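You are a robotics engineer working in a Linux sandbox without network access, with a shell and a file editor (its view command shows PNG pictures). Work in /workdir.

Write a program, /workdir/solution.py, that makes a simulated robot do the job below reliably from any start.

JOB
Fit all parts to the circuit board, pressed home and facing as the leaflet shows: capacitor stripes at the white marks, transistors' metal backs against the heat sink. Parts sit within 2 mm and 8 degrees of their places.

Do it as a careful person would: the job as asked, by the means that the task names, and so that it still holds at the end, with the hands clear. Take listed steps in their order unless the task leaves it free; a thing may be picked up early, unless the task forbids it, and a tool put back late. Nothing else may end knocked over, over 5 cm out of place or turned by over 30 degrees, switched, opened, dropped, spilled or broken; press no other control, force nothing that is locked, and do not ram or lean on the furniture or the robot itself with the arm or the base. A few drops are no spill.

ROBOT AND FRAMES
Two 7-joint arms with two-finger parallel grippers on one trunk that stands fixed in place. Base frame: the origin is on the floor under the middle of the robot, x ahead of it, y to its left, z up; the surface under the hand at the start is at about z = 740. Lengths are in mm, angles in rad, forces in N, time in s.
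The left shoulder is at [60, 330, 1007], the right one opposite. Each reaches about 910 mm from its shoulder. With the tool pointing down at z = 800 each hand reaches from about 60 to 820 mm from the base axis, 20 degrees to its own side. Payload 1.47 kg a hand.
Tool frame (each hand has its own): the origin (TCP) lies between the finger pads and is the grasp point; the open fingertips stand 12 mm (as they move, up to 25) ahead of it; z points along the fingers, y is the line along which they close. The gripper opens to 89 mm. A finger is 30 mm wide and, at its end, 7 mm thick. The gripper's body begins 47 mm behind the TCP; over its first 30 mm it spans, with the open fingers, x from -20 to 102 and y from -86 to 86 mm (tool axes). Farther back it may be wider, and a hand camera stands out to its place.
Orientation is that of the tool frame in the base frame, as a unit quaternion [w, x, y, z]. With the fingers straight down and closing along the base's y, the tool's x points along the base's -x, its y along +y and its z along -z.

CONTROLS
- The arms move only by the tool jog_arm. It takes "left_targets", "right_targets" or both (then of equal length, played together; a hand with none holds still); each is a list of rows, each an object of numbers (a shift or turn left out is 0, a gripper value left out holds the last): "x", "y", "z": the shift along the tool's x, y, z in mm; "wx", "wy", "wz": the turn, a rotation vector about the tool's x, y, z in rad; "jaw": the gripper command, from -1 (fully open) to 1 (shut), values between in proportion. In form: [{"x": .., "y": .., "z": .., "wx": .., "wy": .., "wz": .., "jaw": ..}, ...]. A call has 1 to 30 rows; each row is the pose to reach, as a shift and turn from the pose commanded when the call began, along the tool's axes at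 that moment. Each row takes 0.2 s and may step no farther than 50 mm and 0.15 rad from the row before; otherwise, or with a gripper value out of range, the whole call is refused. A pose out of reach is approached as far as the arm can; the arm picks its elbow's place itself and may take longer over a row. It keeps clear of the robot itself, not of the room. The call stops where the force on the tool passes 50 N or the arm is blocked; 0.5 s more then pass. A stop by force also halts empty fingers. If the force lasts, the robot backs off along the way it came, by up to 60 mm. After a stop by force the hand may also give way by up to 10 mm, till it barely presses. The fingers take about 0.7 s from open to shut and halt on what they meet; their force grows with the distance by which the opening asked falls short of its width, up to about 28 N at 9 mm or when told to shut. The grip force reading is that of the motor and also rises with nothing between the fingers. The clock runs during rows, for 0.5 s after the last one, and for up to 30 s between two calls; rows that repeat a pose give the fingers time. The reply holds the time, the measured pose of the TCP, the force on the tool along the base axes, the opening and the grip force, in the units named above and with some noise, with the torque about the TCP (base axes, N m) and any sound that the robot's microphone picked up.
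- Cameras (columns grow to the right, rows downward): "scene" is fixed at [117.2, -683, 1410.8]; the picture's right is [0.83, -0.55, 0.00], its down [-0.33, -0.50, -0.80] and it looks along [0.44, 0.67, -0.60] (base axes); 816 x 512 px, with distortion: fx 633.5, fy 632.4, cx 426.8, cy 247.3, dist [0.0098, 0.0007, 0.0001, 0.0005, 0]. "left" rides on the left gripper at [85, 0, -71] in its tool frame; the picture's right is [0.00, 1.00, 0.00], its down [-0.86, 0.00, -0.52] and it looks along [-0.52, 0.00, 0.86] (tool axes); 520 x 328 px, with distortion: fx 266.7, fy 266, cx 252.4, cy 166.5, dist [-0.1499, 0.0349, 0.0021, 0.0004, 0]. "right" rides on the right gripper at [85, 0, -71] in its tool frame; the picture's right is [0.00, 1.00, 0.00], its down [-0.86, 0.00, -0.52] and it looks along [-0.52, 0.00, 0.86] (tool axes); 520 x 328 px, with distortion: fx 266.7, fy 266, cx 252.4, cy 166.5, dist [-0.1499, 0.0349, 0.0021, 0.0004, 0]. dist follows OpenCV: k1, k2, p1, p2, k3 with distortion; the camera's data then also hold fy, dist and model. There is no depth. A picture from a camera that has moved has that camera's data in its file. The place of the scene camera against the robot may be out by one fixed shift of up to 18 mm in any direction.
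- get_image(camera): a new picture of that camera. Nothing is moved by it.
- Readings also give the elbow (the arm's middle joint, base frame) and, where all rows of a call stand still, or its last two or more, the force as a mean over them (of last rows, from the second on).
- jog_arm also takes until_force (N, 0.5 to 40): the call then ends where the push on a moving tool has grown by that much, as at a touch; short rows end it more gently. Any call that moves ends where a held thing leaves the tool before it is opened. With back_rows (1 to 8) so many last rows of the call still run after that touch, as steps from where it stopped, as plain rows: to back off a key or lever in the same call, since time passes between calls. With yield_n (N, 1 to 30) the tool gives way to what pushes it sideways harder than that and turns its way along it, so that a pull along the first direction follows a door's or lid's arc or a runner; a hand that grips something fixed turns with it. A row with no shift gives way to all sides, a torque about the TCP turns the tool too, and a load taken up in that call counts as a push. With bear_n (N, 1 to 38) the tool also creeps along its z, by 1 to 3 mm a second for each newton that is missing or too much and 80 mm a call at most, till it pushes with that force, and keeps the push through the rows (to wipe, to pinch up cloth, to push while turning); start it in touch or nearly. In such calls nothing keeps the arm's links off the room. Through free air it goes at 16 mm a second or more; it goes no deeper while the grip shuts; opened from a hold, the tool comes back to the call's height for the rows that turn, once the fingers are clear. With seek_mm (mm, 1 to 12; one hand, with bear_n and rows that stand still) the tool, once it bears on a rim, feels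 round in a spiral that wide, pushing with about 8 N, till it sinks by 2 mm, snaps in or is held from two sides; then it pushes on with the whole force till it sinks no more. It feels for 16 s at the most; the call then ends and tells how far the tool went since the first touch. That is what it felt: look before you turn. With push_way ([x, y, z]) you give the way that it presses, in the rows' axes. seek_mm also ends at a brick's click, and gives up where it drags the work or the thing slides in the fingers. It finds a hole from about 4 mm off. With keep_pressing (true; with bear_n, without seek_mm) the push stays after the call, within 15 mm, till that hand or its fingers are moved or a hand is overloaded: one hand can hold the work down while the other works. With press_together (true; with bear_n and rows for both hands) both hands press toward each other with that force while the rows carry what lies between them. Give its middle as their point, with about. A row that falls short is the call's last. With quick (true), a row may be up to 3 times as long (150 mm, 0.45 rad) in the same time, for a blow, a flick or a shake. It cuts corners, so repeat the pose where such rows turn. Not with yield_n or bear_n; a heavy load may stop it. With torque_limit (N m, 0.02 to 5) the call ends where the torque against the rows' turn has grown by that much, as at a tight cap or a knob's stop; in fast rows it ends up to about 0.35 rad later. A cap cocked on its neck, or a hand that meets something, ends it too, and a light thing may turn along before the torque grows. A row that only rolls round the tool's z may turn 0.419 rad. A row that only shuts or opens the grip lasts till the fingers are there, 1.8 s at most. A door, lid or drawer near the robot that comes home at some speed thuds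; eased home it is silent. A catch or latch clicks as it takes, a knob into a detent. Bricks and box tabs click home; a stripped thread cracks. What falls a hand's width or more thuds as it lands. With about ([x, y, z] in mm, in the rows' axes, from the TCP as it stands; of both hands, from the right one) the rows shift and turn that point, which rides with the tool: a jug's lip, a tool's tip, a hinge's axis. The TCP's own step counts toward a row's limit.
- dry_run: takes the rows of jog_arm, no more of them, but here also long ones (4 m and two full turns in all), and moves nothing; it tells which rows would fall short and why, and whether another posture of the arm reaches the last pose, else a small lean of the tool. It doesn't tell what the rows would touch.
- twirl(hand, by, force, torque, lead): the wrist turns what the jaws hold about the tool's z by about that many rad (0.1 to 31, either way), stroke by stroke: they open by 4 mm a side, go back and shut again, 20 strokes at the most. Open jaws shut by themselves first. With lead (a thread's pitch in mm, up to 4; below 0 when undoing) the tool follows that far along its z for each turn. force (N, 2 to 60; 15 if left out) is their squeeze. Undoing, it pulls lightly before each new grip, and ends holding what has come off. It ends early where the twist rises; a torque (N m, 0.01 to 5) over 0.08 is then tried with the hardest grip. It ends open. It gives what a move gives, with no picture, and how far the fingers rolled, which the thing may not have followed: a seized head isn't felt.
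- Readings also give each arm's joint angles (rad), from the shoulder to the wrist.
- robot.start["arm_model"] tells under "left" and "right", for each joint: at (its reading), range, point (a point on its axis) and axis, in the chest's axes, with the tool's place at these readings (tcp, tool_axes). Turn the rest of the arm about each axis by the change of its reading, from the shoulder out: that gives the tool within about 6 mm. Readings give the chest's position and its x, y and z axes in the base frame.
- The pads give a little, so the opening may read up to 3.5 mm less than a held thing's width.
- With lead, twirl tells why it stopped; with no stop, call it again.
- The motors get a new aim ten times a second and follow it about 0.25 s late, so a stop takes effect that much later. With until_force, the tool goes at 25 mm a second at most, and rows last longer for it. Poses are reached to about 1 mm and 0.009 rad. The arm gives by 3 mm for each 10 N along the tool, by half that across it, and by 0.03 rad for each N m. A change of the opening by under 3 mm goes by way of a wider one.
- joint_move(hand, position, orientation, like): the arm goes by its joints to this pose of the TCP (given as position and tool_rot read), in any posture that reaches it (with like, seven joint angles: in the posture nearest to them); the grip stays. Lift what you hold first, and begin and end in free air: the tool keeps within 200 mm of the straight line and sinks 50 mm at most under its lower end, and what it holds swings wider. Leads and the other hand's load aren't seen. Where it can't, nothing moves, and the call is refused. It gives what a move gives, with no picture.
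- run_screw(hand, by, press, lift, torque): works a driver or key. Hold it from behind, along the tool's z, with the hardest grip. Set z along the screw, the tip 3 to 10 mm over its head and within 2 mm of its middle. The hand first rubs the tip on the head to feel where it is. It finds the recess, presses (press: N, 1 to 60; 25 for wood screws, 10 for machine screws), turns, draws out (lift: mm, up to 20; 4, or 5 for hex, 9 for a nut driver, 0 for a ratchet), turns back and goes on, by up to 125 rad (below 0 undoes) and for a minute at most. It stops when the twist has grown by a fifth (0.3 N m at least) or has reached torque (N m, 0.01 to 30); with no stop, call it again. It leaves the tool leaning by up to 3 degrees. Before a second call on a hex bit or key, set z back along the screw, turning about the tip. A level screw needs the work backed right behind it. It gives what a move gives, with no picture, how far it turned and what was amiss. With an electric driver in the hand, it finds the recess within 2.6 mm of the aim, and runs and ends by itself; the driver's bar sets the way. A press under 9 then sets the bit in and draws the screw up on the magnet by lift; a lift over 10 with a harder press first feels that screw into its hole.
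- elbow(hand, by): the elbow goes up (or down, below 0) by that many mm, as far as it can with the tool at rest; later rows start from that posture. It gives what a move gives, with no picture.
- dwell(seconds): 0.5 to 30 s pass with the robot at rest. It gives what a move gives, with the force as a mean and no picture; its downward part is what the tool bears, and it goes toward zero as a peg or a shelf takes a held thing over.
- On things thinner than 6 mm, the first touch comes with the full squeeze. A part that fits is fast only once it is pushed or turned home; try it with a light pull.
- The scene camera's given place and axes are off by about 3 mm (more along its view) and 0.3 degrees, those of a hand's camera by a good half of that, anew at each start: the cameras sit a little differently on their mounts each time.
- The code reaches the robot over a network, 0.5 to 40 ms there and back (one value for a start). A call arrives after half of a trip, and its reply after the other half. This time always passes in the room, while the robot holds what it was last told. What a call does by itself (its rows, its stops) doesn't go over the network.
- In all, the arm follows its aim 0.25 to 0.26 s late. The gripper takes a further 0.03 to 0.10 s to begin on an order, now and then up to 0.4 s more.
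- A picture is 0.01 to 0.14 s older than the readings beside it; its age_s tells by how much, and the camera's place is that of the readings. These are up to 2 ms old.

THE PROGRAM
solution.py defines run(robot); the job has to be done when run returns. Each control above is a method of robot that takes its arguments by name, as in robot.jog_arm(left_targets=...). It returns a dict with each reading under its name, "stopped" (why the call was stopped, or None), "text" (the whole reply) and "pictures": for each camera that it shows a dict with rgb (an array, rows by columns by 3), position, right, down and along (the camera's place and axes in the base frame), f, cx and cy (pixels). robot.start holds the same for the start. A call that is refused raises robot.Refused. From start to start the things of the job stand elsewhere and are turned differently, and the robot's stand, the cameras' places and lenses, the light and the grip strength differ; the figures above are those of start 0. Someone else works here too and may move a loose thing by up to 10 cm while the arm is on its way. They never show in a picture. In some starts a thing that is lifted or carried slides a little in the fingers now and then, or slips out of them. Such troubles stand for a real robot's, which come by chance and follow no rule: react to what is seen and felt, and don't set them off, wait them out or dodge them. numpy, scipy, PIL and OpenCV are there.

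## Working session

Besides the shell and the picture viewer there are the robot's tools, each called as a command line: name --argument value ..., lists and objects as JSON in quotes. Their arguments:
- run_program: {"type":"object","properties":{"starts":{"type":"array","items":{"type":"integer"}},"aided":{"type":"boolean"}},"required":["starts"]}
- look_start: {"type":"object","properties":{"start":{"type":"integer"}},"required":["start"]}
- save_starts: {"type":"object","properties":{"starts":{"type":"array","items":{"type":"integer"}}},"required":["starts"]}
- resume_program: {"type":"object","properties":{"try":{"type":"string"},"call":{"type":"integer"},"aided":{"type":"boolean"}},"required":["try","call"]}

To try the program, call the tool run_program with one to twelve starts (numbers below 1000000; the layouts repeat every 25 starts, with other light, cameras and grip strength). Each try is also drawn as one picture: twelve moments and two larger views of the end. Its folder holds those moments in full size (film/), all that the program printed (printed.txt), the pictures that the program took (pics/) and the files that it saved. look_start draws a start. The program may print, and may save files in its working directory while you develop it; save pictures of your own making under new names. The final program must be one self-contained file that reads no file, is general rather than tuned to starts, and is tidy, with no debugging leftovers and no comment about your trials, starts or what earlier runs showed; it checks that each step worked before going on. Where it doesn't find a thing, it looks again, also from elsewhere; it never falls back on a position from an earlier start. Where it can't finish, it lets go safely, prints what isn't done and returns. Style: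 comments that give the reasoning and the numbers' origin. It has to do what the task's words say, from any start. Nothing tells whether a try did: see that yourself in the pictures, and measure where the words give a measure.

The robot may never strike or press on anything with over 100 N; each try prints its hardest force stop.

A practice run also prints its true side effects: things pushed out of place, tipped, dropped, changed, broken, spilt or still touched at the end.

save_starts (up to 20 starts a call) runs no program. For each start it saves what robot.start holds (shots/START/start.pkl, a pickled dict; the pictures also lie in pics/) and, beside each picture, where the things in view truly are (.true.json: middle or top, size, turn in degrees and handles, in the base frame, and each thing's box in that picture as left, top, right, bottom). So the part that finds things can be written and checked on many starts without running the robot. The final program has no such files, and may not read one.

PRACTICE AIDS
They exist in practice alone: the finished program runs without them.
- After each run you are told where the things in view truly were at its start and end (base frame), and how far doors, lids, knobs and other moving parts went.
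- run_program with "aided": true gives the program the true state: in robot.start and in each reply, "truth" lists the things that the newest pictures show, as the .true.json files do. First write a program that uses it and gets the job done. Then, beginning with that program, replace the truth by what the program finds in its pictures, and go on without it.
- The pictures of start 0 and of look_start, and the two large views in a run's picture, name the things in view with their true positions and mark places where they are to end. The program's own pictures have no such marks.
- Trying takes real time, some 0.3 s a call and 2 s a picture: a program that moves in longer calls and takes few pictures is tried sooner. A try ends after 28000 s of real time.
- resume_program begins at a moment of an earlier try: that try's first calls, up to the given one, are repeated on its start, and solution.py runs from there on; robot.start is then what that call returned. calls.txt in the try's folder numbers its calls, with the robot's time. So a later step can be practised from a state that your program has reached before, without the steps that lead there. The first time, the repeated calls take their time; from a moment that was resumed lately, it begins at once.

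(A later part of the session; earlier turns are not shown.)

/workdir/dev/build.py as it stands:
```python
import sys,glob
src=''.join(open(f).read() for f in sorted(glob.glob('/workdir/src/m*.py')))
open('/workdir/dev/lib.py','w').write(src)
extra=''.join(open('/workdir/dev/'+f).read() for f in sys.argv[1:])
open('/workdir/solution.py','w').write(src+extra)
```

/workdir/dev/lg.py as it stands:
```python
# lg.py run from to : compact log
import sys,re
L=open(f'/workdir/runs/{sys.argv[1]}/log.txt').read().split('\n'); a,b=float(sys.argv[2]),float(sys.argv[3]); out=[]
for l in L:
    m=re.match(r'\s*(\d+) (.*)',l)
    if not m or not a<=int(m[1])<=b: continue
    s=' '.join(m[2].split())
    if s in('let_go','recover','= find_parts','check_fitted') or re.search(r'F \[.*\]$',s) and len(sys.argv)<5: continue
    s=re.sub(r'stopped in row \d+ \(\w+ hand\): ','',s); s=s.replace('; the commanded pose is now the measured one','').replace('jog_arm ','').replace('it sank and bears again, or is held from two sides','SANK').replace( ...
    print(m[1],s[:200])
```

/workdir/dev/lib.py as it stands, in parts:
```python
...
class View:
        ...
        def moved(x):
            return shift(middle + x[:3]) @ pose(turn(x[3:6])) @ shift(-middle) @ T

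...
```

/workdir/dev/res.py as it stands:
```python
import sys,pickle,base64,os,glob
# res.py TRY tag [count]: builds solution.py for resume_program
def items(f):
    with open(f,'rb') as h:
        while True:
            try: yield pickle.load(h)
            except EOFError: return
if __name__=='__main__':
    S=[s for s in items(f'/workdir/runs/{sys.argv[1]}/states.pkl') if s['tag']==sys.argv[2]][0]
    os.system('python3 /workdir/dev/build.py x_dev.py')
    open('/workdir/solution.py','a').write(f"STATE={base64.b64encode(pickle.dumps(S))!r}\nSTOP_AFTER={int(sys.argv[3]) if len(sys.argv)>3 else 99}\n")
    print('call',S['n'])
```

```bash
cd /workdir; python3 dev/lg.py 017_start7 1012 1400 | cut -c1-190
```

```text
1012 locate capacitor q1.70 c2.03[1.5 2.2 2.2] o0.59 lead352 d[0 0.3 0.3] 1.3deg ERR[0.1 0.3 0.5] yaw-1 tilt0(1)
1012 there q1.69 c2.02[1.5 2.2 2.2] o0.59 lead0 d[0 0.3 0.3] 1.1deg
1012 fill ######## relay1 cpu 159 real 1695 call 570
1012 look_at relay [22 -402 -16] z[-0.13 -0.99 -0.01]
1024 locate relay q1.75 c0.65[0.9 0.3 0.8] o0.61 lead241 d[0.3 -0 -0.3] 0.9deg ERR[0.4 0.3 0.2] yaw104 tilt1(90)
1024 pick_up right w27.4 cost4.3 z[0 -1 0] y[-1 0 0] tip[0 -7.3 -5.5] lean1
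1029 st True q1.53 c1.43[1.4] o0.54 lead0
1034 close_on width 28.2 of 27.4 off [-0.1 -1.6 -1 ]
1037 inspect right
1051 fit_in_hand q1.43 c0.84[0.6 1 0.7 1 ] o0.50 lead184 d[-1.2 -1.5 -2.1] 0.6deg w28.5 y[-1 -0.01 0.01]
1051 inspect ERR[2.7 -0.7 1.4] yaw0 tilt0(53)
1051 hand_over from right w27.4 cost3.5 z[0 -0 -1] y[-1 -0 0] tip[0 0 15.5] at [-13 -255 84]
1063 close_on width 28.0 of 27.4 off [-0.8 -0.9 0.4]
1070 inspect left
1085 fit_in_hand q1.52 c1.43[2 1.4 1.3 0.9] o0.53 lead191 d[-0.8 -0.8 1.3] 0.9deg w28.3 y[-1 -0 0]
1085 inspect ERR[-1 -2 0.3] yaw-1 tilt0(65)
1085 press_home left lean1
1096 #619 left F [0.2, 0.3, -1.8] w 28.0 [-1.9 -82.2 17.4] FORCE
1115 press_home False [2.9 7.8 42.2] 1.2deg
1115 inspect left
1131 fit_in_hand q1.43 c0.93[2.1 0.4 0.5 0.7] o0.50 lead248 d[-0 -0.2 -0.9] 0.7deg w28.3 y[-1 -0.01 0.01]
1131 inspect ERR[0.4 -1.6 1.4] yaw-1 tilt-0(39)
1131 press_home left lean1
1142 #638 left F [-0.5, -0.9, 0.4] w 28.0 [-1.8 -81.3 23.4] FORCE
1161 press_home False [-5.9 8 43 ] 2.0deg
1161 inspect left
1175 fit_in_hand q1.43 c1.00[2.4 0.4 0.5 0.7] o0.50 lead241 d[0.1 -0.4 3.1] 2.0deg w28.2 y[-1 -0 0.02]
1175 inspect ERR[-0.4 -1.1 0.5] yaw-0 tilt-1(41)
1175 press_home left lean1
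1188 #658 left F [0.6, -0.8, -0.4] w 27.9 [-1.9 -82.8 17 ] FORCE
1207 press_home False [-1.1 2.9 46.8] 0.8deg
1207 inspect left
1222 fit_in_hand q1.52 c0.90[2.1 0.1 0.7 0.7] o0.53 lead230 d[0.3 -0.2 -0.2] 0.4deg w28.2 y[-1 0 0.02]
1222 inspect ERR[-0.4 -0.4 1.3] yaw-0 tilt-1(40)
1222 press_home left lean1
1227 #672 joint_move DROP [array([-145., 209., -9])] [0.1, 89.1] stopped (left hand): the held thing left the tool; the comma
1227 SETBACK it slipped out of the fingers
1239 search relay 4 pictures 0.9
1239 found relay [-157 202 -6] q1.6 ERR[0.1 -0 1.2] yaw1 tilt-0(180)
1239 look_at relay [-157 202 -6] z[-0 -0 -1]
1248 locate terminal q1.78 c2.25[2 2.4] o0.62 lead392 d[0.3 -0.7 0.9] 1.1deg ERR[0.1 0.4 1.4] yaw-0 tilt-1(90)
1248 locate relay q1.49 c0.77[0.8 0.7 0.8] o0.52 lead141 d[-0.2 0 0.1] 1.9deg ERR[-0.1 -0.1 1.3] yaw-1 tilt-0(180)
1248 pick_up left w27.4 cost4.7 z[0 0 1] y[1 0 -0] tip[0 0 7] lean0
1252 st True q1.65 c1.00[1] o0.58 lead0
1257 close_on width 28.4 of 27.4 off [0.9 -0.5 0.4]
1260 inspect left
1276 fit_in_hand q1.59 c0.81[1.5 0.6 0.7 0.4] o0.56 lead124 d[-0.3 -0.7 4.2] 1.2deg w28.7 y[1 -0 -0.01]
1276 inspect ERR[-0.8 -1.7 1.2] yaw-0 tilt-1(139)
1276 hand_over from left w27.4 cost3.5 z[0 0 -1] y[0 -1 0] tip[0 0 8.5] at [-10 -238 180]
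1289 close_on width 28.0 of 27.4 off [-1.6 -1.1 0.4]
1296 inspect right
1311 fit_in_hand q1.55 c0.93[1.7 0.6 0.6 0.7] o0.54 lead261 d[-2.1 -1.1 2.4] 0.7deg w28.3 y[0 -1 -0]
1311 inspect ERR[1.4 0.7 -0.1] yaw0 tilt1(36)
1311 press_home right lean1
1322 #730 right F [0.1, -0.2, 0.6] w 28.0 [-1 -80.7 16.1] FORCE
1341 press_home False [-5.8 -0.1 43.9] 0.6deg
1341 inspect right
1357 fit_in_hand q1.07 c1.68[1.7 1.5 1.7 1.8] o0.37 lead44 d[-1.9 -0.1 2.9] 4.3deg w28.3 y[0 -1 0]
1357 inspect ERR[0.4 0.7 -2.8] yaw-0 tilt-4(46)
1357 press_home right lean5
1369 #748 right F [-0.1, -0.1, 0.0] w 28.0 [-2.6 -82.3 13.4] FORCE
1390 press_home False [-1.4 0.4 48.1] 0.5deg
1390 inspect right
```

```bash
cd /workdir; awk '$1>=1214 && $1<=1246 || $1>=1258 && $1<=1272 || $1>=1389 && $1<=1403' runs/017_start3/log.txt | cut -c1-330; cat dev/rp.py
```

```text
  1214    = fit_in_hand q1.48 c1.39[2.  0.6 1.4 1.3] o0.52 lead194 d[-0.6 -1.2  1.7] 1.1deg w28.3 y[-0. -1.  0.]
  1214   = inspect ERR[-0.9 -1.4  0.6] yaw0 tilt-0(56)
  1214   press_home right lean1
  1216    #658 joint_move right F [-0.5, 1.0, 0.2] w 28.0 [   7.1 -245.6  123.5] 
  1218    #659 joint_move right F [0.5, -0.6, 0.6] w 28.0 [ -1.6 -80.2  63.4] 
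  1221    #660 jog_arm right F [-0.5, 0.3, 0.2] w 28.0 [ -1.7 -83.5  23.3] 
  1222    #661 jog_arm right F [0.8, 0.4, -0.4] w 28.0 [ -2.3 -83.   22.7] 
  1224    #662 jog_arm right F [1.3, -0.8, -0.4] w 28.0 [ -2.6 -81.6  19.2] stopped in row 5 (right hand): FORCE
  1241    #663 jog_arm right F [-2.5, -3.9, 8.7] w 28.0 [ -2.5 -81.5  14.7] 
  1243    #664 jog_arm right F [0.9, 4.3, -11.0] w 28.0 [ -4.4 -77.3  51. ] 
  1243   = press_home False [-2.4  4.7 40.5] 0.6deg
  1243   inspect right
  1246    #666 joint_move right F [-1.5, 0.5, -1.4] w 28.5 [  38.  -185.7   62.9] heard: thud 
  1258    = fit_in_hand q1.44 c1.63[1.7 1.5 1.7 1.5] o0.50 lead101 d[0.2 0.1 2.5] 1.8deg w28.8 y[-0.   -1.   -0.03]
  1258   = inspect ERR[-0.9 -0.3  0.5] yaw1 tilt-0(46)
  1258   press_home right lean2
  1262    #675 joint_move right F [0.1, 0.2, -0.2] w 28.5 [  -6.2 -178.6   69.1] 
  1263    #676 joint_move right F [-0.2, 1.5, -0.5] w 28.5 [ -26.5 -170.2  108.7] 
  1265    #677 joint_move right F [0.4, -0.5, 0.2] w 28.5 [ -1.3 -81.8  63.5] 
  1268    #678 jog_arm right F [-0.2, 0.0, 1.7] w 28.5 [ -1.7 -80.   25.8] 
  1269    #679 jog_arm right F [-0.5, 0.7, 6.2] w 28.5 [ -1.2 -81.8  25.6] 
  1271    #680 jog_arm right F [0.5, -0.2, -1.0] w 28.5 [ -3.9 -83.3  57.4] 
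  1271   = press_home False [-1.9 -1.3 46.9] 0.3deg
  1271   inspect right
  1389    = fit_in_hand q1.53 c1.01[2.  0.8 0.5 0.7] o0.54 lead293 d[ 0.2 -0.9 -0.6] 0.3deg w28.4 y[ 1. -0.  0.]
  1389   = inspect ERR[ 0.2 -0.1  0.5] yaw1 tilt0(42)
  1389   press_home right lean0
  1392    #754 joint_move right F [-0.8, 0.8, 0.0] w 28.1 [  23.3 -221.5   90.2] 
  1395    #755 joint_move right F [0.2, -0.2, -0.2] w 28.1 [  -0.8 -156.7   59.3] 
  1397    #756 joint_move right F [0.1, -0.4, 0.0] w 28.1 [ -2.2 -82.4  62.4] 
  1399    #757 jog_arm right F [-0.5, -0.3, 0.0] w 28.1 [ -2.7 -80.8  34.5] stopped in row 5 (right hand): FORCE
  1400    #758 jog_arm right F [-0.3, 0.7, 0.6] w 28.1 [ -1.6 -80.7  34.3] stopped in row 3 (right hand): FORCE
  1402    #759 jog_arm right F [-0.8, 0.0, -0.8] w 28.1 [ -0.8 -81.7  63.9] 
  1402   = press_home False [ 1.2  0.3 53.4] 0.2deg
  1402   inspect right
# replays the fits of a run: Run('012_start18').fits, .views(f), .sheet([...])
from ds import *
from res import items
from PIL import Image
import lib
class Run:
    def __init__(s,name):
        s.name=name; s.dir='/workdir/runs/'+name; s.P={p['n']:p for p in items(s.dir+'/pics.pkl')}; s.fits=list(items(s.dir+'/fits.pkl')); s.c={}
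        s.last={p['side']:p for p in s.P.values()}
        files=sorted(glob.glob(s.dir+'/pics/*.png'),key=lambda f:int(f.split('/')[-1].split('_')[0])); s.files={int(f.split('/')[-1].split('_')[0]):f for f in files}
        s.files=dict(zip(sorted(s.P),[s.files[n] for n in sorted(s.files) if n>0]))
    def pic(s,n):
        if n not in s.c:
            x=s.P[n]; a=A(); l=s.last[x['side']]; a.side=x['side']; a.base,a.mount,a.balance=l['base'],l['mount'],l['balance']
            p=Picture.__new__(Picture); p.arm=a; p.shot=x['shot']; p.rgb=np.array(Image.open(s.files[n]).convert('RGB')); p.hands=x['hands']; p.tool=x['tool']; p.n=n
            axes=Rotation.from_matrix(np.c_[p.shot["right"],p.shot["down"],p.shot["along"]]); p.reported=pose(axes.as_matrix(),p.shot['position']); s.c[n]=p
        return s.c[n]
    def views(s,f): return [View(s.pic(n),*a,**k) for n,a,k in f['views']]
    def rows(s,fs,n=200,T=None,raw=False):
        out=[]
        for f in fs:
            V=s.views(f); k=KINDS[f['kind']]; P=f['pose'] if T is None else T
            if 'inspect' in f['stage']: V=refine(k,P,V,(2,2))[1]
            ims=[overlay(k,P,v,n,e) for e in ((False,True) if raw else (True,)) for v in V]
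            ims+=[np.zeros((n,n,3),np.uint8)]*((8 if raw else 4)-len(ims)); r=np.hstack(ims).copy()
            cv2.putText(r,f"{s.name[4:]} {f['now']} {f['t']:.0f} {f['text'][:11]}",(2,12),0,0.42,(255,255,255),1); out.append(r)
        return out
def save(rows,cols=1,f='/tmp/o.png'):
    rows=list(rows)+[np.zeros_like(rows[0])]*(-len(rows)%cols)
    Image.fromarray(np.vstack([np.hstack(rows[i:i+cols]) for i in range(0,len(rows),cols)])).save(f)
if __name__=='__main__':
    # rp.py run t1,t2,.. [size] [raw]
    r=Run(sys.argv[1]); ts=[float(t) for t in sys.argv[2].split(',')]
    save(r.rows([f for f in r.fits if any(abs(f['t']-t)<1.5 for t in ts) and f['now'].startswith(f['kind'])],int(sys.argv[3]) if len(sys.argv)>3 else 260,raw=len(sys.argv)>4))
```

```bash
cd /workdir; python3 dev/ins.py 017 relay | cut -c1-200 | awk '/==/{n=0} n++<7'
```

```text
== 017_start0
973 relay1 l0 q1.13 lead137 [-0.3 -2.6 0 ] yaw0 tilt-1: F@16.6 seek@13.5 SNAP@10.1 True [ 0.9 -1.2 -0.4] 1.7deg | q1.30 o0.46 lead96 d[-0.5 -0.1 -1 ] 1.4deg
== 017_start1
1343 relay1 r1 q1.34 lead284 [-2 -0.5 0.2] yaw1 tilt1: F@19.4 seek@14.6 FSNAP@10.9 True [-0.7 0.4 0.4] 1.6deg | q1.35 o0.47 lead90 d[ 0.9 -0.1 0.6] 2.1deg
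== 017_start10
1196 relay1 l1 q1.33 lead271 [-0.1 -0.7 1.8] yaw-1 tilt-0: F@19.8 seek@10.6 SNAP@7.5 True [ 0.4 -0.6 -3 ] 1.7deg | q1.30 o0.46 lead89 d[0.2 0.1 1.2] 1.4deg
== 017_start11
2309 relay1 l1 q1.41 lead130 [-1 -1.2 1.1] yaw0 tilt-1: False [-0.4 2.1 46.2] 0.4deg
2359 relay1 l0 q1.38 lead187 [-1 -2.5 0.5] yaw-0 tilt0: False [-0.4 2.1 45.5] 0.9deg
2409 relay1 l1 q1.26 lead149 [-0.7 -2.4 0.1] yaw0 tilt-1: False [-0.9 2.2 46.1] 1.5deg
2462 relay1 l0 q1.26 lead157 [-0.7 -1.6 -0 ] yaw-0 tilt1: False [-0.1 2.6 46.3] 0.5deg
== 017_start12
1003 relay1 r1 q1.14 lead155 [-2.3 1.5 1.1] yaw-0 tilt-0: F@19.3 seek@12.4 SNAP@11. True [-1.3 -0.5 0.5] 3.2deg | q1.46 o0.51 lead97 d[-0.1 -0.1 0.8] 2.6deg
== 017_start2
979 relay1 r2 q1.34 lead221 [1.3 -0.6 0.1] yaw1 tilt2: F@20.1 seek@14.9 F@14.8 False [-0.5 0.5 40.6] 0.4deg
1017 relay1 r1 q1.49 lead255 [0.8 1 -0.4] yaw0 tilt1: F@16.7 seek@13.8 SNAP@10.3 True [ 1.6 0.2 -0.2] 1.7deg | q1.38 o0.48 lead114 d[ 0.7 -0.1 1.3] 2.8deg
== 017_start3
1214 relay1 r1 q1.48 lead194 [-0.9 -1.4 0.6] yaw0 tilt-0: F@19.2 False [-2.4 4.7 40.5] 0.6deg
1258 relay1 r2 q1.44 lead101 [-0.9 -0.3 0.5] yaw1 tilt-0: False [-1.9 -1.3 46.9] 0.3deg
1286 relay1 r2 q1.36 lead96 [-0.4 1 0.7] yaw1 tilt1: False [-0.6 -0.6 47.9] 0.5deg
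1312 relay1 r1 q1.63 lead197 [-0.3 0 0.6] yaw1 tilt0: F@25.9 False [-0.9 0.3 47.8] 0.5deg
1389 relay1 r0 q1.53 lead293 [0.2 -0.1 0.5] yaw1 tilt0: F@34.5 F@34.3 False [ 1.2 0.3 53.4] 0.2deg
1415 relay1 r0 q1.51 lead289 [0.1 1 0.3] yaw0 tilt0: F@33.8 F@33.8 False [ 1.5 -0.7 51.8] 0.1deg
== 017_start4
917 relay1 l1 q1.43 lead207 [-0.6 -0.4 1.1] yaw0 tilt-1: F@19. F@13.4 True [-0.3 0.5 2.9] 0.4deg | q1.49 o0.52 lead111 d[0.7 0.5 2.3] 2.9deg
== 017_start5
917 relay1 l5 q1.23 lead107 [-0.2 0.4 -1.5] yaw2 tilt-3: F@20.8 False [-0.7 1.3 46.3] 0.6deg
1050 relay1 l0 q1.64 lead273 [-0.4 -1 -0.3] yaw0 tilt-0: F@18.8 False [ 0.4 -2.8 51.3] 0.8deg
1099 relay1 l1 q1.71 lead187 [-0.9 -1.5 -0.4] yaw-0 tilt-1: F@18.9 False [-6.9 -0.6 46.6] 1.6deg
1144 relay1 l1 q1.66 lead241 [-0.6 -0.6 0 ] yaw-0 tilt0: F@18.9 False [-2.5 2.1 45.5] 1.1deg
1189 relay1 l2 q1.61 lead283 [-0.5 -0.4 0.8] yaw-1 tilt0: F@20.1 False [ 0 3.1 45.3] 0.5deg
1283 relay1 l1 q1.62 lead173 [0.1 -0.7 0.1] yaw0 tilt-0: F@18.6 False [-3.7 -0.6 45.4] 1.2deg
== 017_start6
985 relay1 l2 q1.33 lead190 [-0.6 -1.3 0.5] yaw-1 tilt0: F@19.8 F@13.1 True [-1.3 -0.1 2.6] 2.8deg | q1.49 o0.52 lead90 d[-0.9 -0.1 2.4] 2.5deg
== 017_start7
1085 relay1 l1 q1.52 lead191 [-1 -2 0.3] yaw-1 tilt0: F@17.4 False [ 2.9 7.8 42.2] 1.2deg
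1131 relay1 l1 q1.43 lead248 [0.4 -1.6 1.4] yaw-1 tilt-0: F@23.4 False [-5.9 8 43 ] 2.0deg
1175 relay1 l1 q1.43 lead241 [-0.4 -1.1 0.5] yaw-0 tilt-1: F@17. False [-1.1 2.9 46.8] 0.8deg
1222 relay1 l1 q1.52 lead230 [-0.4 -0.4 1.3] yaw-0 tilt-1:
1311 relay1 r1 q1.55 lead261 [1.4 0.7 -0.1] yaw0 tilt1: F@16.1 False [-5.8 -0.1 43.9] 0.6deg
1357 relay1 r5 q1.07 lead44 [0.4 0.7 -2.8] yaw-0 tilt-4: F@13.4 False [-1.4 0.4 48.1] 0.5deg
== 017_start9
908 relay1 r14 q1.57 lead235 [-1 0.4 -0.8] yaw-1 tilt-1:
1042 relay1 l2 q1.34 lead207 [-0.2 0.5 0.2] yaw-1 tilt-2: F@22.5 False [-2.7 7.1 42.1] 1.1deg
```

```bash
cd /workdir; ls runs/017_start3 | head; grep -n -a -E "^ *(66[0-9])" runs/017_start3/calls.txt | cut -c1-400; for s in 5 7 9; do echo == $s; awk '/#### relay1/{f=1} f&&/press_home/{n++} f&&n==1' runs/017_start$s/log.txt | tail -n 5 | cut -c1-200; done;  awk '$1>=1042 && $1<=1076' runs/017_start9/log.txt | cut -c1-200; grep -a -h "jog_arm" runs/017_start*/log.txt | grep -a -i -E "seek|sank|felt|spiral|sink" | sed 's/.*\] //' | sed 's/[0-9.]\+/N/g' | sort | uniq -c | sort -rn | cut -c1-300
```

```text
calls.txt
film
film.png
fits.pkl
log.txt
pics
pics.pkl
printed.txt
solution.py
states.pkl
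660:660 1220.9 s jog_arm
661:661 1222.5 s jog_arm
662:662 1224.2 s jog_arm
663:663 1241.3 s jog_arm
664:664 1242.8 s jog_arm
665:665 1244.0 s joint_move
666:666 1246.0 s joint_move
667:667 1246.0 s get_image
668:668 1249.5 s joint_move
669:669 1249.6 s get_image
== 5
   928    #512 jog_arm left F [-0.2, 0.3, -1.4] w 27.9 [ -2.4 -82.6  25.2] 
   929    #513 jog_arm left F [0.8, 0.2, -1.1] w 27.9 [ -1.5 -81.2  22.4] 
   930    #514 jog_arm left F [0.2, 0.1, 0.6] w 27.9 [ -2.1 -80.6  20.8] stopped in row 4 (left hand): FORCE
   947    #515 jog_arm left F [-0.9, 0.1, 7.3] w 27.9 [ -2.  -82.1  14.8] 
   949    #516 jog_arm left F [0.6, -0.2, -0.3] w 27.9 [ -2.7 -80.7  56.8] 
== 7
  1093    #617 jog_arm left F [0.2, 0.0, 0.0] w 28.0 [ -2.1 -81.5  26.7] 
  1094    #618 jog_arm left F [-0.8, -1.0, 0.5] w 28.0 [ -2.4 -81.9  21.9] 
  1096    #619 jog_arm left F [0.2, 0.3, -1.8] w 28.0 [ -1.9 -82.2  17.4] stopped in row 6 (left hand): FORCE
  1113    #620 jog_arm left F [-4.4, -2.1, 8.0] w 28.0 [ -2.1 -82.1  13.8] 
  1115    #621 jog_arm left F [1.4, 3.2, -11.0] w 28.0 [  0.9 -74.2  52.7] 
== 9
  1018    = close_on width 28.4 of 27.4 off [0.7 0.1 0.6]
  1018    let_go 
  1024   inspect left
  1042    = fit_in_hand q1.34 c0.80[2.1 0.6 0.3 0.3] o0.47 lead207 d[-0.7  0.1  0.8] 2.2deg w28.7 y[1. 0. 0.]
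  1042   = inspect ERR[-0.2  0.5  0.2] yaw-1 tilt-2(43)
  1042    = fit_in_hand q1.34 c0.80[2.1 0.6 0.3 0.3] o0.47 lead207 d[-0.7  0.1  0.8] 2.2deg w28.7 y[1. 0. 0.]
  1042   = inspect ERR[-0.2  0.5  0.2] yaw-1 tilt-2(43)
  1042   press_home left lean2
  1046    #578 joint_move left F [0.6, 0.5, 0.2] w 28.4 [-96.3 259.8 209.9] 
  1049    #579 joint_move left F [0.8, -0.1, -0.4] w 28.4 [ -8.8 107.4 169.9] 
  1051    #580 joint_move left F [-0.2, -0.1, -0.1] w 28.4 [ -1.8 -81.6  62.3] 
  1053    #581 jog_arm left F [0.2, -0.3, 0.3] w 28.4 [ -4.1 -82.   24.8] 
  1054    #582 jog_arm left F [-0.1, 0.3, -0.4] w 28.4 [ -1.2 -82.   22.9] 
  1055    #583 jog_arm left F [-1.4, 1.4, 0.4] w 28.4 [ -1.7 -81.5  22.5] stopped in row 3 (left hand): FORCE
  1072    #584 jog_arm left F [3.7, -0.4, 6.4] w 28.4 [ -2.4 -81.7  16.2] 
  1074    #585 jog_arm left F [0.8, 3.9, -11.5] w 28.4 [ -4.7 -74.9  52.6] 
  1074   = press_home False [-2.7  7.1 42.1] 1.1deg
  1074   inspect left
  1076    #586 joint_move DROP [array([   2., -178.,    3.])] [0.0, 88.7] stopped (left hand): the held thing left the tool; the comma
  1076    SETBACK it slipped out of the fingers
  1076   recover 
     75 heard: snap stopped in row N (left hand): it sank and bears again, or is held from two sides; the commanded pose is now the measured one
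     40 heard: snap stopped in row N (right hand): it sank and bears again, or is held from two sides; the commanded pose is now the measured one
     19 stopped in row N (left hand): it sank and bears again, or is held from two sides; the commanded pose is now the measured one
     15 stopped in row N (right hand): it sank and bears again, or is held from two sides; the commanded pose is now the measured one
```

```bash
cd /workdir; for s in 4 6 2 12 10 0; do echo == $s; awk '/#### relay1/{f=1} /#### choke1/{f=0} f&&/ press_home [lr]/{p=1} /let_go/{p=0} f&&p&&/jog_arm/' runs/017_start$s/log.txt | cut -c1-150; done; python3 dev/ins.py 017 | grep -v -E "^==" | grep True | sed -E 's/^[0-9]+ ([a-z ]+)[0-9] ([lr][0-9]+) .*: /\1 \2 /; s/ \| q.*lead[0-9inf]+//' | sort | cut -c1-130 | grep -E "^(tran|heat|capa)" | awk 'NR%2==0'
```

```text
== 4
   927    #515 jog_arm left F [0.4, 0.8, -0.3] w 28.0 [ -1.4 -82.6  23.6] 
   928    #516 jog_arm left F [0.6, 0.0, -0.1] w 28.0 [ -2.6 -82.3  23.6] 
   930    #517 jog_arm left F [0.1, -0.5, -0.1] w 28.0 [ -2.7 -81.4  19. ] stopped in row 5 (left hand): FORCE
   947    #518 jog_arm left F [-1.9, 0.9, 11.5] w 28.0 [ -2.3 -81.6  13.5] 
   949    #519 jog_arm left F [0.9, -0.3, -0.7] w 28.0 [ -2.3 -81.5  13.4] stopped in row 7 (left hand): FORCE
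== 6
   996    #546 jog_arm left F [0.8, -0.5, -1.1] w 27.9 [ -2.7 -81.9  24.3] 
   997    #547 jog_arm left F [-0.2, -0.3, -1.3] w 27.9 [ -1.5 -82.7  23.6] 
   998    #548 jog_arm left F [-1.5, 2.0, 1.3] w 27.9 [ -2.4 -82.4  19.8] stopped in row 5 (left hand): FORCE
  1015    #549 jog_arm left F [0.4, 1.2, 11.8] w 27.9 [ -3.3 -82.1  13.1] 
  1018    #550 jog_arm left F [-0.4, 0.4, -0.4] w 27.9 [ -3.3 -82.1  13.1] stopped in row 7 (left hand): FORCE
== 2
   986    #546 jog_arm right F [0.5, 1.1, -0.7] w 28.1 [ -1.8 -81.9  25.1] 
   987    #547 jog_arm right F [0.0, 0.8, -0.8] w 28.1 [ -2.5 -82.9  22.9] 
   988    #548 jog_arm right F [1.1, 0.8, 1.0] w 28.1 [ -1.9 -81.6  20.1] stopped in row 5 (right hand): FORCE
   997    #549 jog_arm right F [1.0, -1.0, 1.4] w 28.1 [ -0.3 -81.8  14.9] stopped in row 2 (right hand): it sank and bears again, or is held from two
   999    #550 jog_arm right F [0.6, 0.0, 0.4] w 28.1 [ -0.3 -81.9  14.8] stopped in row 8 (right hand): FORCE
  1001    #551 jog_arm right F [-7.1, -5.0, 15.2] w 28.1 [  0.1 -81.8  14.6] 
  1003    #552 jog_arm right F [-0.5, -0.1, 0.8] w 28.1 [ -2.5 -81.5  51.1] 
  1026    #566 jog_arm right F [0.5, -0.5, 0.1] w 28.1 [ -1.1 -82.1  24.7] 
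  1027    #567 jog_arm right F [-0.2, -0.5, -0.4] w 28.1 [ -2.6 -81.6  23. ] 
  1029    #568 jog_arm right F [1.1, 0.0, 0.4] w 28.1 [ -1.  -82.3  16.7] stopped in row 7 (right hand): FORCE
  1038    #569 jog_arm right F [1.0, 0.0, -0.3] w 28.1 [ -0.5 -82.   13.8] stopped in row 2 (right hand): it sank and bears again, or is held from two
  1040    #570 jog_arm right F [-7.3, -4.6, 16.2] w 28.1 [ -0.4 -81.9  13.7] 
  1042    #571 jog_arm right F [-11.9, -7.6, 24.2] w 28.1 [ -0.4 -81.8  10.3] heard: snap 
== 12
  1010    #536 jog_arm right F [-0.5, -0.7, 1.0] w 28.1 [ -1.3 -81.2  25. ] 
  1011    #537 jog_arm right F [-0.1, -0.1, -1.0] w 28.1 [ -1.4 -82.   22.9] 
  1013    #538 jog_arm right F [0.0, -1.1, 0.2] w 28.1 [ -3.  -81.8  19.3] stopped in row 5 (right hand): FORCE
  1022    #539 jog_arm right F [0.2, 0.7, -0.3] w 28.1 [ -3.7 -83.   12.4] stopped in row 2 (right hand): it sank and bears again, or is held from two
  1024    #540 jog_arm right F [-7.2, -3.5, 13.0] w 28.1 [ -3.7 -82.9  12.1] 
  1026    #541 jog_arm right F [-8.8, -5.5, 22.8] w 28.1 [ -3.3 -82.5  11. ] heard: snap 
== 10
  1202    #659 jog_arm left F [0.2, -0.5, -0.8] w 28.1 [ -3.1 -82.3  23.9] 
  1203    #660 jog_arm left F [0.3, -0.2, -0.5] w 28.1 [ -1.1 -81.7  22.9] 
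  1204    #661 jog_arm left F [0.0, -0.7, -0.8] w 28.1 [ -1.9 -82.6  19.8] stopped in row 5 (left hand): FORCE
  1213    #662 jog_arm left F [-0.1, -0.2, 0.9] w 28.1 [ -1.5 -82.6  10.6] stopped in row 2 (left hand): it sank and bears again, or is held from two 
  1215    #663 jog_arm left F [-3.6, 4.2, 7.7] w 28.1 [ -1.4 -82.7  10.6] 
  1217    #664 jog_arm left F [-5.5, 6.6, 15.6] w 28.1 [ -1.6 -82.6   7.5] heard: snap 
== 0
   982    #529 jog_arm left F [0.1, 0.2, -0.1] w 28.1 [ -3.  -81.7  25.8] 
   983    #530 jog_arm left F [0.0, 0.3, -0.7] w 28.1 [ -0.7 -82.1  22.8] 
   985    #531 jog_arm left F [0.9, -0.7, -0.8] w 28.1 [ -1.5 -82.8  16.6] stopped in row 7 (left hand): FORCE
   997    #532 jog_arm left F [-0.3, -0.7, 1.2] w 28.1 [ -1.1 -83.1  13.5] stopped in row 2 (left hand): it sank and bears again, or is held from two 
   999    #533 jog_arm left F [-6.4, 6.6, 12.8] w 28.1 [ -1.  -83.1  13.5] 
  1001    #534 jog_arm left F [-12.4, 10.9, 22.3] w 28.1 [ -1.1 -83.2  10.1] heard: snap 
capac l0 F@5.9 seekSNAP@1.7 True [ 2.2 -0.6 1.7] 0.1deg d[0.3 0.6 0.6] 3.1deg
capac l0 F@7.8 seekSNAP@0.7 True [0.6 1.7 0.7] 3.1deg d[-0.3 0.5 0.2] 3.0deg
capac l0 F@8.4 seekSNAP@0.1 True [0.1 2 0.1] 1.6deg d[ 0.4 1 -0 ] 4.3deg
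capac l0 F@9.4 seek@3.2 SNAP@1.5 True [-0.3 -0.5 1.5] 1.4deg d[0.2 0.2 0.9] 1.8deg
capac l1 F@7.8 seekSNAP@0.4 True [-0 1.7 0.4] 0.9deg d[-0.3 1.3 0.4] 5.6deg
capac l2 F@4. seekSNAP@-0.9 True [ 1.3 -1 -0.9] 0.2deg d[ 0.1 -0.5 -0 ] 1.8deg
capac l2 F@6.9 seekSNAP@-1.3 True [ 0.8 -0.5 -1.3] 1.6deg d[ 0 0.3 -0.4] 3.1deg
capac l24 F@7.1 seekSNAP@-0.7 True [-1.6 -0.8 -0.7] 1.7deg d[-0.4 -0.1 0.9] 2.7deg
capac l3 F@8.2 seekSNAP@1.7 True [ 0.1 -0.8 1.7] 0.8deg d[ 0.4 -0.3 0.1] 1.7deg
capac l4 F@7.9 seekSNAP@0.5 True [ 1 -0.4 0.5] 0.7deg d[ 0.4 -0.8 0.2] 4.9deg
capac r0 F@6.2 seekSNAP@-0. True [-1.4 -1.5 -0 ] 1.6deg d[-0.3 -0.3 -0.3] 2.7deg
capac r1 F@8.5 seekSNAP@1.2 True [-0.8 0.7 1.2] 0.6deg d[-0.5 -0.8 0 ] 3.1deg
capac r2 F@5.7 seekSNAP@-0.2 True [-1.7 0.8 -0.2] 2.9deg d[-0.1 0.1 -0.1] 1.3deg
capac r2 F@6.2 seek@0.5 SNAP@0.3 True [-0.5 1.8 0.3] 1.1deg d[0.6 1.4 0.6] 6.0deg
capac r21 F@7.3 seekSNAP@0.2 True [ 1 -1.8 0.2] 1.2deg d[-0 -0.5 0.8] 2.8deg
capac r30 F@7. seekSNAP@0. True [ 1.5 -1.7 0 ] 2.5deg d[ 0.4 -0.4 0.2] 3.7deg
heat  l0 F@7.6 seekSNAP@1.3 True [-0.2 0.1 1.3] 0.3deg d[0.9 0.1 0.5] 0.6deg
heat  l1 F@7.9 seekSNAP@0.2 True [-0.7 1.4 0.2] 0.5deg d[ 0.2 0.3 -0 ] 0.3deg
heat  r0 F@9.1 seekSNAP@1.2 True [0.5 1.4 1.2] 1.0deg d[ 0.8 -0.3 -0.2] 1.1deg
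heat  r1 F@7.1 seekSNAP@1.4 True [1.1 0.5 1.4] 1.7deg d[ 0.4 -0.5 -0.1] 1.1deg
heat  r1 F@9.2 seekSNAP@0.9 True [-0.3 0.8 0.9] 0.5deg d[ 0.1 -0.6 -1.2] 1.0deg
heat  r9 F@25.4 F@7.9 seekSNAP@0.7 True [0.1 0.8 0.7] 1.5deg d[ 0.1 -0 0.3] 1.4deg
trans l0 F@6.1 seekSNAP@0.2 True [0 0.3 0.2] 0.2deg d[-0.1 0.7 0.1] 4.6deg
trans l0 F@8.1 seekSNAP@2.8 True [-0.5 -0 2.8] 0.4deg d[-0 -0.7 0.3] 3.4deg
trans l0 F@8.9 seekSNAP@1.3 True [-0.1 -0.2 1.3] 0.4deg d[ 0.8 -0 -1.2] 4.5deg
trans l0 F@9.7 seekSNAP@3.8 True [-0.1 -0.4 3.8] 0.4deg d[ 0.3 -0.3 0.2] 6.1deg
trans l1 F@7.8 seekSNAP@2.2 True [-0 -0.5 2.2] 0.6deg d[ 0.9 -0.6 0.9] 5.2deg
trans l1 F@8.4 seekSNAP@1.1 True [-0.3 0.6 1.1] 0.2deg d[0.5 0.2 0.1] 4.1deg
trans l1 F@8.5 seekSNAP@3.1 True [ 0 -0.2 3.1] 0.7deg d[ 0.9 0.1 -0.1] 10.5deg
trans l1 F@8.9 seekSNAP@0.9 True [1.1 0.3 0.9] 0.8deg d[-0.5 0.7 0.2] 1.5deg
trans l19 F@6.3 seekSNAP@0.4 True [0.8 0.7 0.4] 0.2deg d[0.5 1 0 ] 9.2deg
trans l2 F@10.4 seekSNAP@2.6 True [ 0.1 -0.4 2.6] 0.5deg d[ 0.5 0.4 -0.3] 5.6deg
trans l2 F@12. seekSNAP@4.1 True [-0.3 -0.8 4.1] 0.1deg d[-0.2 -0.8 1 ] 7.7deg
trans l2 F@7.7 seekSNAP@1.6 True [-0.1 -0.1 1.6] 0.5deg d[ 0.2 -0 0.1] 7.6deg
trans l2 F@9.2 seekSNAP@0.9 True [ 1.3 -0.1 0.9] 1.0deg d[-0.5 -0 0 ] 2.1deg
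trans l3 F@10. seekSNAP@1.8 True [-0.2 -0.5 1.8] 0.4deg d[ 0.2 -0.6 0.2] 4.3deg
trans l3 F@8.2 seekSNAP@0.5 True [-0.1 0.3 0.5] 0.7deg d[ 0.6 -0.9 0.5] 7.7deg
trans l3 F@8.7 seekSNAP@1.6 True [-0.2 -0.7 1.6] 0.3deg d[0.8 0.5 0.6] 2.8deg
trans l3 F@8.8 seekSNAP@2.9 True [ 0.1 -0.7 2.9] 0.6deg d[ 0 -1 0.7] 5.6deg
trans l3 F@9. seekSNAP@0.9 True [-0.3 -0.9 0.9] 0.5deg d[ 0.1 -1 -0.2] 4.8deg
trans l3 F@9.8 seekSNAP@2.8 True [1 0.6 2.8] 1.0deg d[0.2 0.6 0.2] 6.4deg
trans l4 F@10.3 seekSNAP@6.5 True [ 0 -0.7 6.5] 0.9deg d[ 0.1 -0.1 -0.1] 4.6deg
trans l7 F@9.8 seekSNAP@2. True [-0.9 1.3 2 ] 2.1deg d[-0 1.3 0.4] 5.2deg
trans r1 F@9.5 seekSNAP@1.8 True [2 0.3 1.8] 0.5deg d[-0.2 -0.2 0.2] 2.4deg
trans r17 F@12.4 seekSNAP@4.3 True [-2.1 2.1 4.3] 1.3deg d[ 0.2 -0.9 -2.1] 6.7deg
trans r29 F@7.4 seekSNAP@-0.8 True [-1.5 -1.8 -0.8] 2.1deg d[ 0.3 0 -0.1] 5.3deg
```

```bash
cd /workdir/dev; cat > moved.py <<'E'
# moved.py TRY : when the fixture or the tray moved, and jumps of loose parts
import sys,glob,re,numpy as np
from res import items
for d in sorted(glob.glob(f'/workdir/runs/{sys.argv[1]}_start*')):
    T={int(l.split()[0]):float(l.split()[1]) for l in open(d+'/calls.txt') if l.split()[0].isdigit()}
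    last={}; out=[]
    for p in items(d+'/pics.pkl'):
        for t in p['truth']:
            if t['name'] in('circuit board fixture','controller job board','controller leaflet'):
                c=np.r_[t['centre'],t['yaw']]; o=last.get(t['name'])
                if o is None: last[t['name']]=c
                elif abs(c-o).max()>1.5: out.append(f"{T.get(p['n'],0):.0f}s {p['now']} {t['name'][-7:]} {(c-o).astype(int)}"); last[t['name']]=c
    print(d.split('/')[-1],'; '.join(out[:5]))
E
python3 moved.py 017; python3 moved.py 016; cd ..; python3 dev/ins.py 017 | grep -v -E "^==" | sed -E 's/^[0-9]+ ([a-z ]+)[0-9] ([lr][0-9]+) .*: /\1 \2 /; s/ \| q.*lead[0-9inf]+//' | sort | cut -c1-130 | grep -E "^(term|yell|oran|logic)"
```

```text
017_start0 
017_start1 1984s orange fuse1 fixture [-13  -3   0  -1]
017_start10 
017_start11 820s capacitor1 fixture [-9 -4  0 -1]; 860s capacitor1 fixture [-9 -6  0 -2]; 901s capacitor1 fixture [-11  -4   0  -1]; 939s capacitor1 fixture [-9 -4  0 -2]; 973s capacitor1 fixture [-10  -4   0  -1]
017_start12 
017_start2 
017_start3 1246s relay1 fixture [-30 -10   0   1]
017_start4 
017_start5 952s relay1 fixture [-2  2  0 -1]; 1132s relay1 fixture [-3  0  0 -1]
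017_start6 2402s terminal1 leaflet [3 0 0 1]
017_start7 1118s relay1 fixture [2 0 0 1]; 1164s relay1 fixture [  -6 -175    9  -27]; 1210s relay1 fixture [ 0  0  0 -2]; 3653s choke1 fixture [2 1 0 1]; 3843s choke1 fixture [-3  4  1  1]
017_start9 1082s relay1 fixture [-37 -88  11  15]
016_start1 
016_start14 
016_start17 
016_start18 
016_start22 
016_start8 
logic l0 F@17.9 seek@11. False [-1.6 0.1 41.7] 0.5deg
logic l0 False [-2.5 0.4 50.5] 0.2deg
logic l1 F@14.4 seekSNAP@8.5 True [ 0.6 -0.3 -0 ] 3.3deg d[-1.2 1.1 0.1] 6.7deg
logic l1 F@15. seekSNAP@9. True [-0.2 0.5 0.5] 1.4deg d[0.8 0.3 0.6] 4.1deg
logic l1 F@15.6 seek@10. False [-0.8 0.8 43 ] 0.3deg
logic l1 F@16.3 seek@10.8 F@10.8 False [ 0.6 -0.2 47.3] 0.1deg
logic l1 F@16.8 seekSNAP@10.9 True [0.2 0.8 2.4] 1.0deg d[-0.1 0.3 -0.4] 3.5deg
logic l1 F@6.5 True [ 0.7 -1.1 -2 ] 0.5deg d[-14.6 -2.2 -9.9] 90.9deg
logic l1 F@7.1 F@7.1 True [ 2.9 -3.1 -1.4] 0.6deg d[-11.4 -3.7 -6.2] 43.5deg
logic l1 F@7.2 F@7. True [ 1.9 -2.5 -1.5] 0.5deg d[-10 -3.5 -5.5] 41.6deg
logic l11 F@16.8 seek@9.4 False [ 0.6 0.4 43.5] 0.2deg
logic l15 F@15.7 seekSNAP@10.5 True [ 0.3 -1 2 ] 1.0deg d[-0 -0.1 0.3] 2.7deg
logic l2 F@17.3 seek@11. F@10.8 F@10.8 True [-0.5 0.1 2.3] 3.1deg d[0.5 1.9 0.3] 3.8deg
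logic l3 F@15.4 seek@9.4 False [-0.9 -0 42.2] 0.2deg
logic l3 F@15.5 seek@9.9 False [-0.2 -0.3 41.2] 0.3deg
logic l3 F@17.7 seek@9.7 False [-0.3 0.6 42.2] 0.5deg
logic l7 F@15.6 seek@10. False [-0.8 0.2 42.9] 0.2deg
logic l7 F@6.9 False [-1.9 -0.1 48.7] 0.4deg
logic l7 False [-1.4 2.3 43.2] 0.8deg
logic l8 F@7.1 False [-2.3 2.5 44.4] 0.5deg
logic l8 False [-0.5 -0.2 50.2] 0.1deg
logic r0 F@14.6 seek@9.2 False [ 0.2 -1.3 43.3] 0.3deg
logic r1 False [-0.1 -0 51.4] 0.2deg
logic r17 F@7.9 F@7.5 True [ 2.5 1.8 -1 ] 0.4deg d[-15.4 2.5 -10 ] 91.5deg
logic r17 F@8.3 F@8. True [ 4 1.8 -0.5] 0.4deg d[-10.6 0.4 -6.1] 45.4deg
logic r18 F@6.5 False [-0.3 -0.3 49.6] 0.1deg
logic r2 F@7.1 False [-3.6 -2.8 44.8] 0.5deg
logic r25 False [-0.9 -3.3 46.3] 0.5deg
logic r26 F@7.4 False [-3.1 -1.8 45 ] 0.4deg
logic r27 False [-2.4 -2.3 41.3] 0.4deg
logic r3 False [-0.2 0.2 50.8] 0.3deg
logic r30 F@7.6 False [-2.6 -1.4 44.8] 0.5deg
logic r4 F@7. F@6.8 True [ 3 1.9 -1.7] 0.5deg d[-9.9 2.4 -7.1] 50.6deg
logic r7 F@14.2 F@8.5 True [ 0.2 -0.9 0 ] 1.8deg d[0 0.2 0.9] 3.7deg
orang l0 F@22.5 seek@14.8 SNAP@13.3 True [2.3 1.7 2.8] 1.1deg d[0.4 0 1.9] 179.5deg
orang l1 F@19.5 seekSNAP@11.9 True [ 0.8 -0.4 1.4] 0.7deg d[ 0.2 -0.2 1 ] 179.9deg
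orang l31 F@18.3 seek@11.5 SNAP@10. True [ 2.2 1.6 -0.5] 4.7deg d[-0.3 -0.7 1.7] 179.8deg
orang l31 F@20.7 seek@16.1 SNAP@5.4 True [ 4.2 0 -5.1] 3.8deg d[ 0.9 -0.5 0.7] 0.3deg
orang r0 F@10.3 False [-2.8 -0.5 45.4] 1.1deg
orang r1 F@19.5 seek@12.4 SNAP@10.6 True [0.5 1.3 0.1] 0.7deg d[ 0.3 -0.2 0.3] 0.9deg
orang r1 F@20.3 False [-2.5 0.2 47.4] 0.4deg
orang r13 F@17.1 seek@11.2 SNAP@8.8 True [ 0.4 -0.3 -1.7] 0.9deg d[-0.4 0.8 0.8] 179.8deg
orang r2 F@9.7 F@9.6 True [ 4.7 0.5 -0.9] 0.6deg d[-13.4 -3.4 -12.4] 36.6deg
termi l0 F@5.2 seekSNAP@0.4 True [1.1 0.6 0.4] 0.4deg d[0.1 0.2 0.9] 0.7deg
termi l1 F@5.8 seekSNAP@0.6 True [-0.2 -1.1 0.6] 0.2deg d[-0.1 -0.2 0.6] 3.7deg
termi l46 F@7.8 seekSNAP@2.7 True [ 0 -0.4 2.7] 1.2deg d[ 0.1 -0.1 0.5] 1.0deg
termi r0 F@4.7 seekSNAP@0.3 True [0.9 0.9 0.3] 0.8deg d[-0.2 0.5 0.6] 2.1deg
termi r0 F@6.9 seekSNAP@1.2 True [ 2.1 -1.3 1.2] 0.6deg d[9.2 6.4 0.8] 170.5deg
termi r1 F@4.5 seekSNAP@-2.1 True [ 0.5 -1.7 -2.1] 0.9deg d[ 0.5 -0.1 1.3] 2.4deg
termi r1 F@5.2 seekSNAP@0.5 True [0.3 1.6 0.5] 0.4deg d[-0.3 -0 0.6] 0.3deg
termi r1 F@5.9 seekSNAP@2.5 True [0.4 1 2.5] 0.3deg d[ 0.1 -0.1 1.4] 1.4deg
termi r1 F@6.6 seekSNAP@0.7 True [ 0.2 -0.1 0.7] 0.5deg d[-0.2 0.4 0.4] 1.8deg
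termi r1 F@7.3 seekSNAP@1.7 True [0.4 0.6 1.7] 0.7deg d[ 0.2 -0.3 0.7] 1.2deg
termi r1 F@8.8 seekSNAP@1.5 True [-0.8 -0.3 1.5] 0.4deg d[0.4 0.3 0.8] 1.0deg
termi r14 F@5.5 seekSNAP@0.5 True [0.1 0.6 0.5] 1.0deg d[0.2 0.2 1 ] 0.5deg
termi r15 F@7.6
termi r17 F@8.3 seekSNAP@3. True [-0.1 -0.7 3 ] 1.1deg d[ 6.5 10.8 -2 ] 139.4deg
termi r2 F@4.5 seekSNAP@-0.2 True [ 1.1 -0.1 -0.2] 0.2deg d[0.3 0.3 0.6] 2.2deg
yello r0 F@17.5 seek@10.9 SNAP@9.3 True [ 1.9 1.1 -1.2] 1.0deg d[1.7 0.5 0.7] 179.8deg
yello r1 F@20.3 seek@12.5 SNAP@10.9 True [-1.9 -0.5 0.4] 1.0deg d[0 0.3 1.3] 2.0deg
yello r1 F@23.9 False [-1.6 -1 52 ] 0.3deg
yello r2 F@19.3 seekSNAP@10.2 True [-0.6 1.6 -0.3] 0.6deg d[-0.5 0.1 0.9] 180.0deg
yello r28 F@19. seek@14.2 SNAP@9.2 True [ 3 0.2 -1.3] 3.5deg d[1.2 0.5 1.5] 4.2deg
yello r29 F@17.6 seek@13. SNAP@6. True [-4.3 1.3 -4.5] 4.0deg d[0.6 0.4 0.7] 0.7deg
yello r29 F@19.7 seekSNAP@10.9 True [ 0.8 -0.4 0.4] 6.1deg d[-0.5 0 0.9] 1.2deg
yello r31 F@20.5 seek@14.6 FSNAP@10.6 True [-1.9 -1.2 0.1] 5.1deg d[-0.4 0.5 1.3] 179.9deg
```

```bash
cd /workdir; python3 dev/ins.py 017 logic | cut -c1-170 | awk '/==/{n=0; s=$2} s!="017_start1" && n++<9' | grep -v "^==.*\(11\|3\|5\|7\|9\)$"; for s in 2 12; do echo == $s; awk '/#### logic/{f=1} f&&/ press_home [lr]/{p=1} /let_go/{p=0} f&&p&&/jog_arm/' runs/017_start$s/log.txt | cut -c1-130 | head -22; done
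```

```text
== 017_start0
1696 logic1 l1 q1.47 lead570 [0.2 -1.8 0.5] yaw0 tilt-1: F@14.4 seekSNAP@8.5 True [ 0.6 -0.3 -0 ] 3.3deg | q1.08 o0.46 lead340 d[-1.2 1.1 0.1] 6.7deg
== 017_start10
1981 logic1 l1 q1.68 lead627 [-0 -0.8 1.7] yaw-0 tilt0: F@15.6 seek@10. False [-0.8 0.8 43 ] 0.3deg
2023 logic1 l7 q1.72 lead582 [1.2 -2 2 ] yaw-0 tilt0: F@15.6 seek@10. False [-0.8 0.2 42.9] 0.2deg
2062 logic1 l11 q1.56 lead490 [0.3 -1.8 1.8] yaw0 tilt1: F@16.8 seek@9.4 False [ 0.6 0.4 43.5] 0.2deg
2102 logic1 l15 q1.55 lead488 [0.8 -0.2 1.1] yaw-1 tilt0: F@15.7 seekSNAP@10.5 True [ 0.3 -1 2 ] 1.0deg | q1.35 o0.47 lead667 d[-0 -0.1 0.3] 2.7deg
== 017_start12
1730 logic1 l1 q1.78 lead675 [-0.7 2.4 1.3] yaw-0 tilt0: F@16.8 seekSNAP@10.9 True [0.2 0.8 2.4] 1.0deg | q0.96 o0.43 lead96 d[-0.1 0.3 -0.4] 3.5deg
== 017_start2
1821 logic1 l0 q1.79 lead573 [0.6 -0.9 1 ] yaw-0 tilt1: F@17.9 seek@11. False [-1.6 0.1 41.7] 0.5deg
1866 logic1 l3 q1.92 lead730 [0.1 -0.5 1.3] yaw-0 tilt-0: F@15.5 seek@9.9 False [-0.2 -0.3 41.2] 0.3deg
1907 logic1 l3 q1.51 lead612 [-0.1 -1.6 1 ] yaw-1 tilt0: F@15.4 seek@9.4 False [-0.9 -0 42.2] 0.2deg
1949 logic1 l3 q1.89 lead642 [-0.1 -0.4 0.6] yaw1 tilt0: F@17.7 seek@9.7 False [-0.3 0.6 42.2] 0.5deg
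2094 logic1 r0 q1.50 lead771 [0.4 -1.7 0.1] yaw0 tilt-0: F@14.6 seek@9.2 False [ 0.2 -1.3 43.3] 0.3deg
2131 logic1 r7 q1.70 lead830 [1.8 -0.1 -0.7] yaw-0 tilt-0: F@14.2 F@8.5 True [ 0.2 -0.9 0 ] 1.8deg | q1.43 o0.56 lead16 d[0 0.2 0.9] 3.7deg
== 017_start4
1511 logic1 l1 q1.83 lead705 [0 -0.9 1.5] yaw-1 tilt0: F@15. seekSNAP@9. True [-0.2 0.5 0.5] 1.4deg | q1.41 o0.49 lead466 d[0.8 0.3 0.6] 4.1deg
== 017_start6
2908 logic1 l1 q1.49 lead587 [-0.4 -1.7 1.9] yaw0 tilt1: F@16.3 seek@10.8 F@10.8 False [ 0.6 -0.2 47.3] 0.1deg
2951 logic1 l2 q1.55 lead685 [-0.2 -0.3 1.6] yaw-0 tilt0: F@17.3 seek@11. F@10.8 F@10.8 True [-0.5 0.1 2.3] 3.1deg | q1.47 o0.51 lead467 d[0.5 1.9 0.3] 3.8deg
== 2
  1830    #1011 jog_arm left F [0.5, 0.6, -0.2] w 1.7 [-50.    1.4  21.9] 
  1831    #1012 jog_arm left F [-0.8, -0.1, 2.4] w 1.7 [-50.2   1.9  19. ] 
  1832    #1013 jog_arm left F [-0.8, 0.0, 0.4] w 1.7 [-50.3   2.4  17.9] stopped in row 3 (left hand): FORCE
  1842    #1014 jog_arm left F [-0.7, 0.6, 0.9] w 1.7 [-50.2   6.3  11. ] stopped in row 2 (left hand): it sank and bears again, o
  1844    #1015 jog_arm left F [-6.6, 3.5, 15.9] w 2.3 [-49.2   6.2  11.1] 
  1846    #1016 jog_arm left F [-11.0, 5.2, 24.4] w 2.3 [-49.2   5.3   7.8] 
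  1848    #1017 jog_arm left F [-8.8, 2.6, 18.5] w 2.3 [-49.7   5.2   7.7] 
  1849    #1018 jog_arm left F [-0.2, -0.5, -0.4] w 1.1 [-51.6   2.1  50.2] 
  1876    #1034 jog_arm left F [0.4, 0.1, 0.0] w 1.1 [-50.    1.8  21. ] 
  1876    #1035 jog_arm left F [0.8, 0.2, 0.0] w 1.1 [-49.9   2.2  17.8] 
  1878    #1036 jog_arm left F [0.0, -0.4, -0.7] w 1.1 [-50.4   1.7  15.5] stopped in row 4 (left hand): FORCE
  1883    #1037 jog_arm left F [0.7, 0.2, -0.3] w 1.1 [-50.5   2.8   9.9] stopped in row 2 (left hand): it sank and bears again, o
  1884    #1038 jog_arm left F [-5.5, 2.7, 14.3] w 1.1 [-50.    2.8   9.9] 
  1886    #1039 jog_arm left F [-11.1, 6.6, 25.7] w 2.0 [-49.5   2.7   9.8] 
  1888    #1040 jog_arm left F [-6.9, 5.2, 19.5] w 1.6 [-49.8   2.6   9.8] 
  1890    #1041 jog_arm left F [0.0, -0.4, 0.0] w 1.6 [-50.2   1.7  49.7] 
  1917    #1057 jog_arm left F [0.2, 0.3, 0.7] w 1.6 [-49.9   2.1  19.6] 
  1918    #1058 jog_arm left F [0.3, 0.0, 0.0] w 1.6 [-49.7   1.7  18.7] 
  1919    #1059 jog_arm left F [0.7, 0.0, 1.7] w 1.6 [-50.    1.8  15.4] stopped in row 4 (left hand): FORCE
  1924    #1060 jog_arm left F [0.1, -1.3, -0.9] w 1.6 [-50.2   3.    9.4] stopped in row 2 (left hand): it sank and bears again, 
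  1926    #1061 jog_arm left F [-5.1, 2.8, 11.1] w 1.6 [-49.7   2.9   9.4] 
  1927    #1062 jog_arm left F [-10.3, 5.7, 23.8] w 2.1 [-48.9   3.1   9.5] 
== 12
  1739    #933 jog_arm left F [0.1, 0.1, -0.6] w 1.7 [-51.3   2.2  21.2] 
  1740    #934 jog_arm left F [-0.2, 0.2, -1.4] w 1.7 [-49.5   1.9  17.8] 
  1742    #935 jog_arm left F [-0.5, 0.5, 0.4] w 1.7 [-49.8   2.   16.8] stopped in row 4 (left hand): FORCE
  1747    #936 jog_arm left F [1.1, 0.2, 0.8] w 1.7 [-49.8   2.8  10.9] heard: snap stopped in row 2 (left hand): it sank and bear
```

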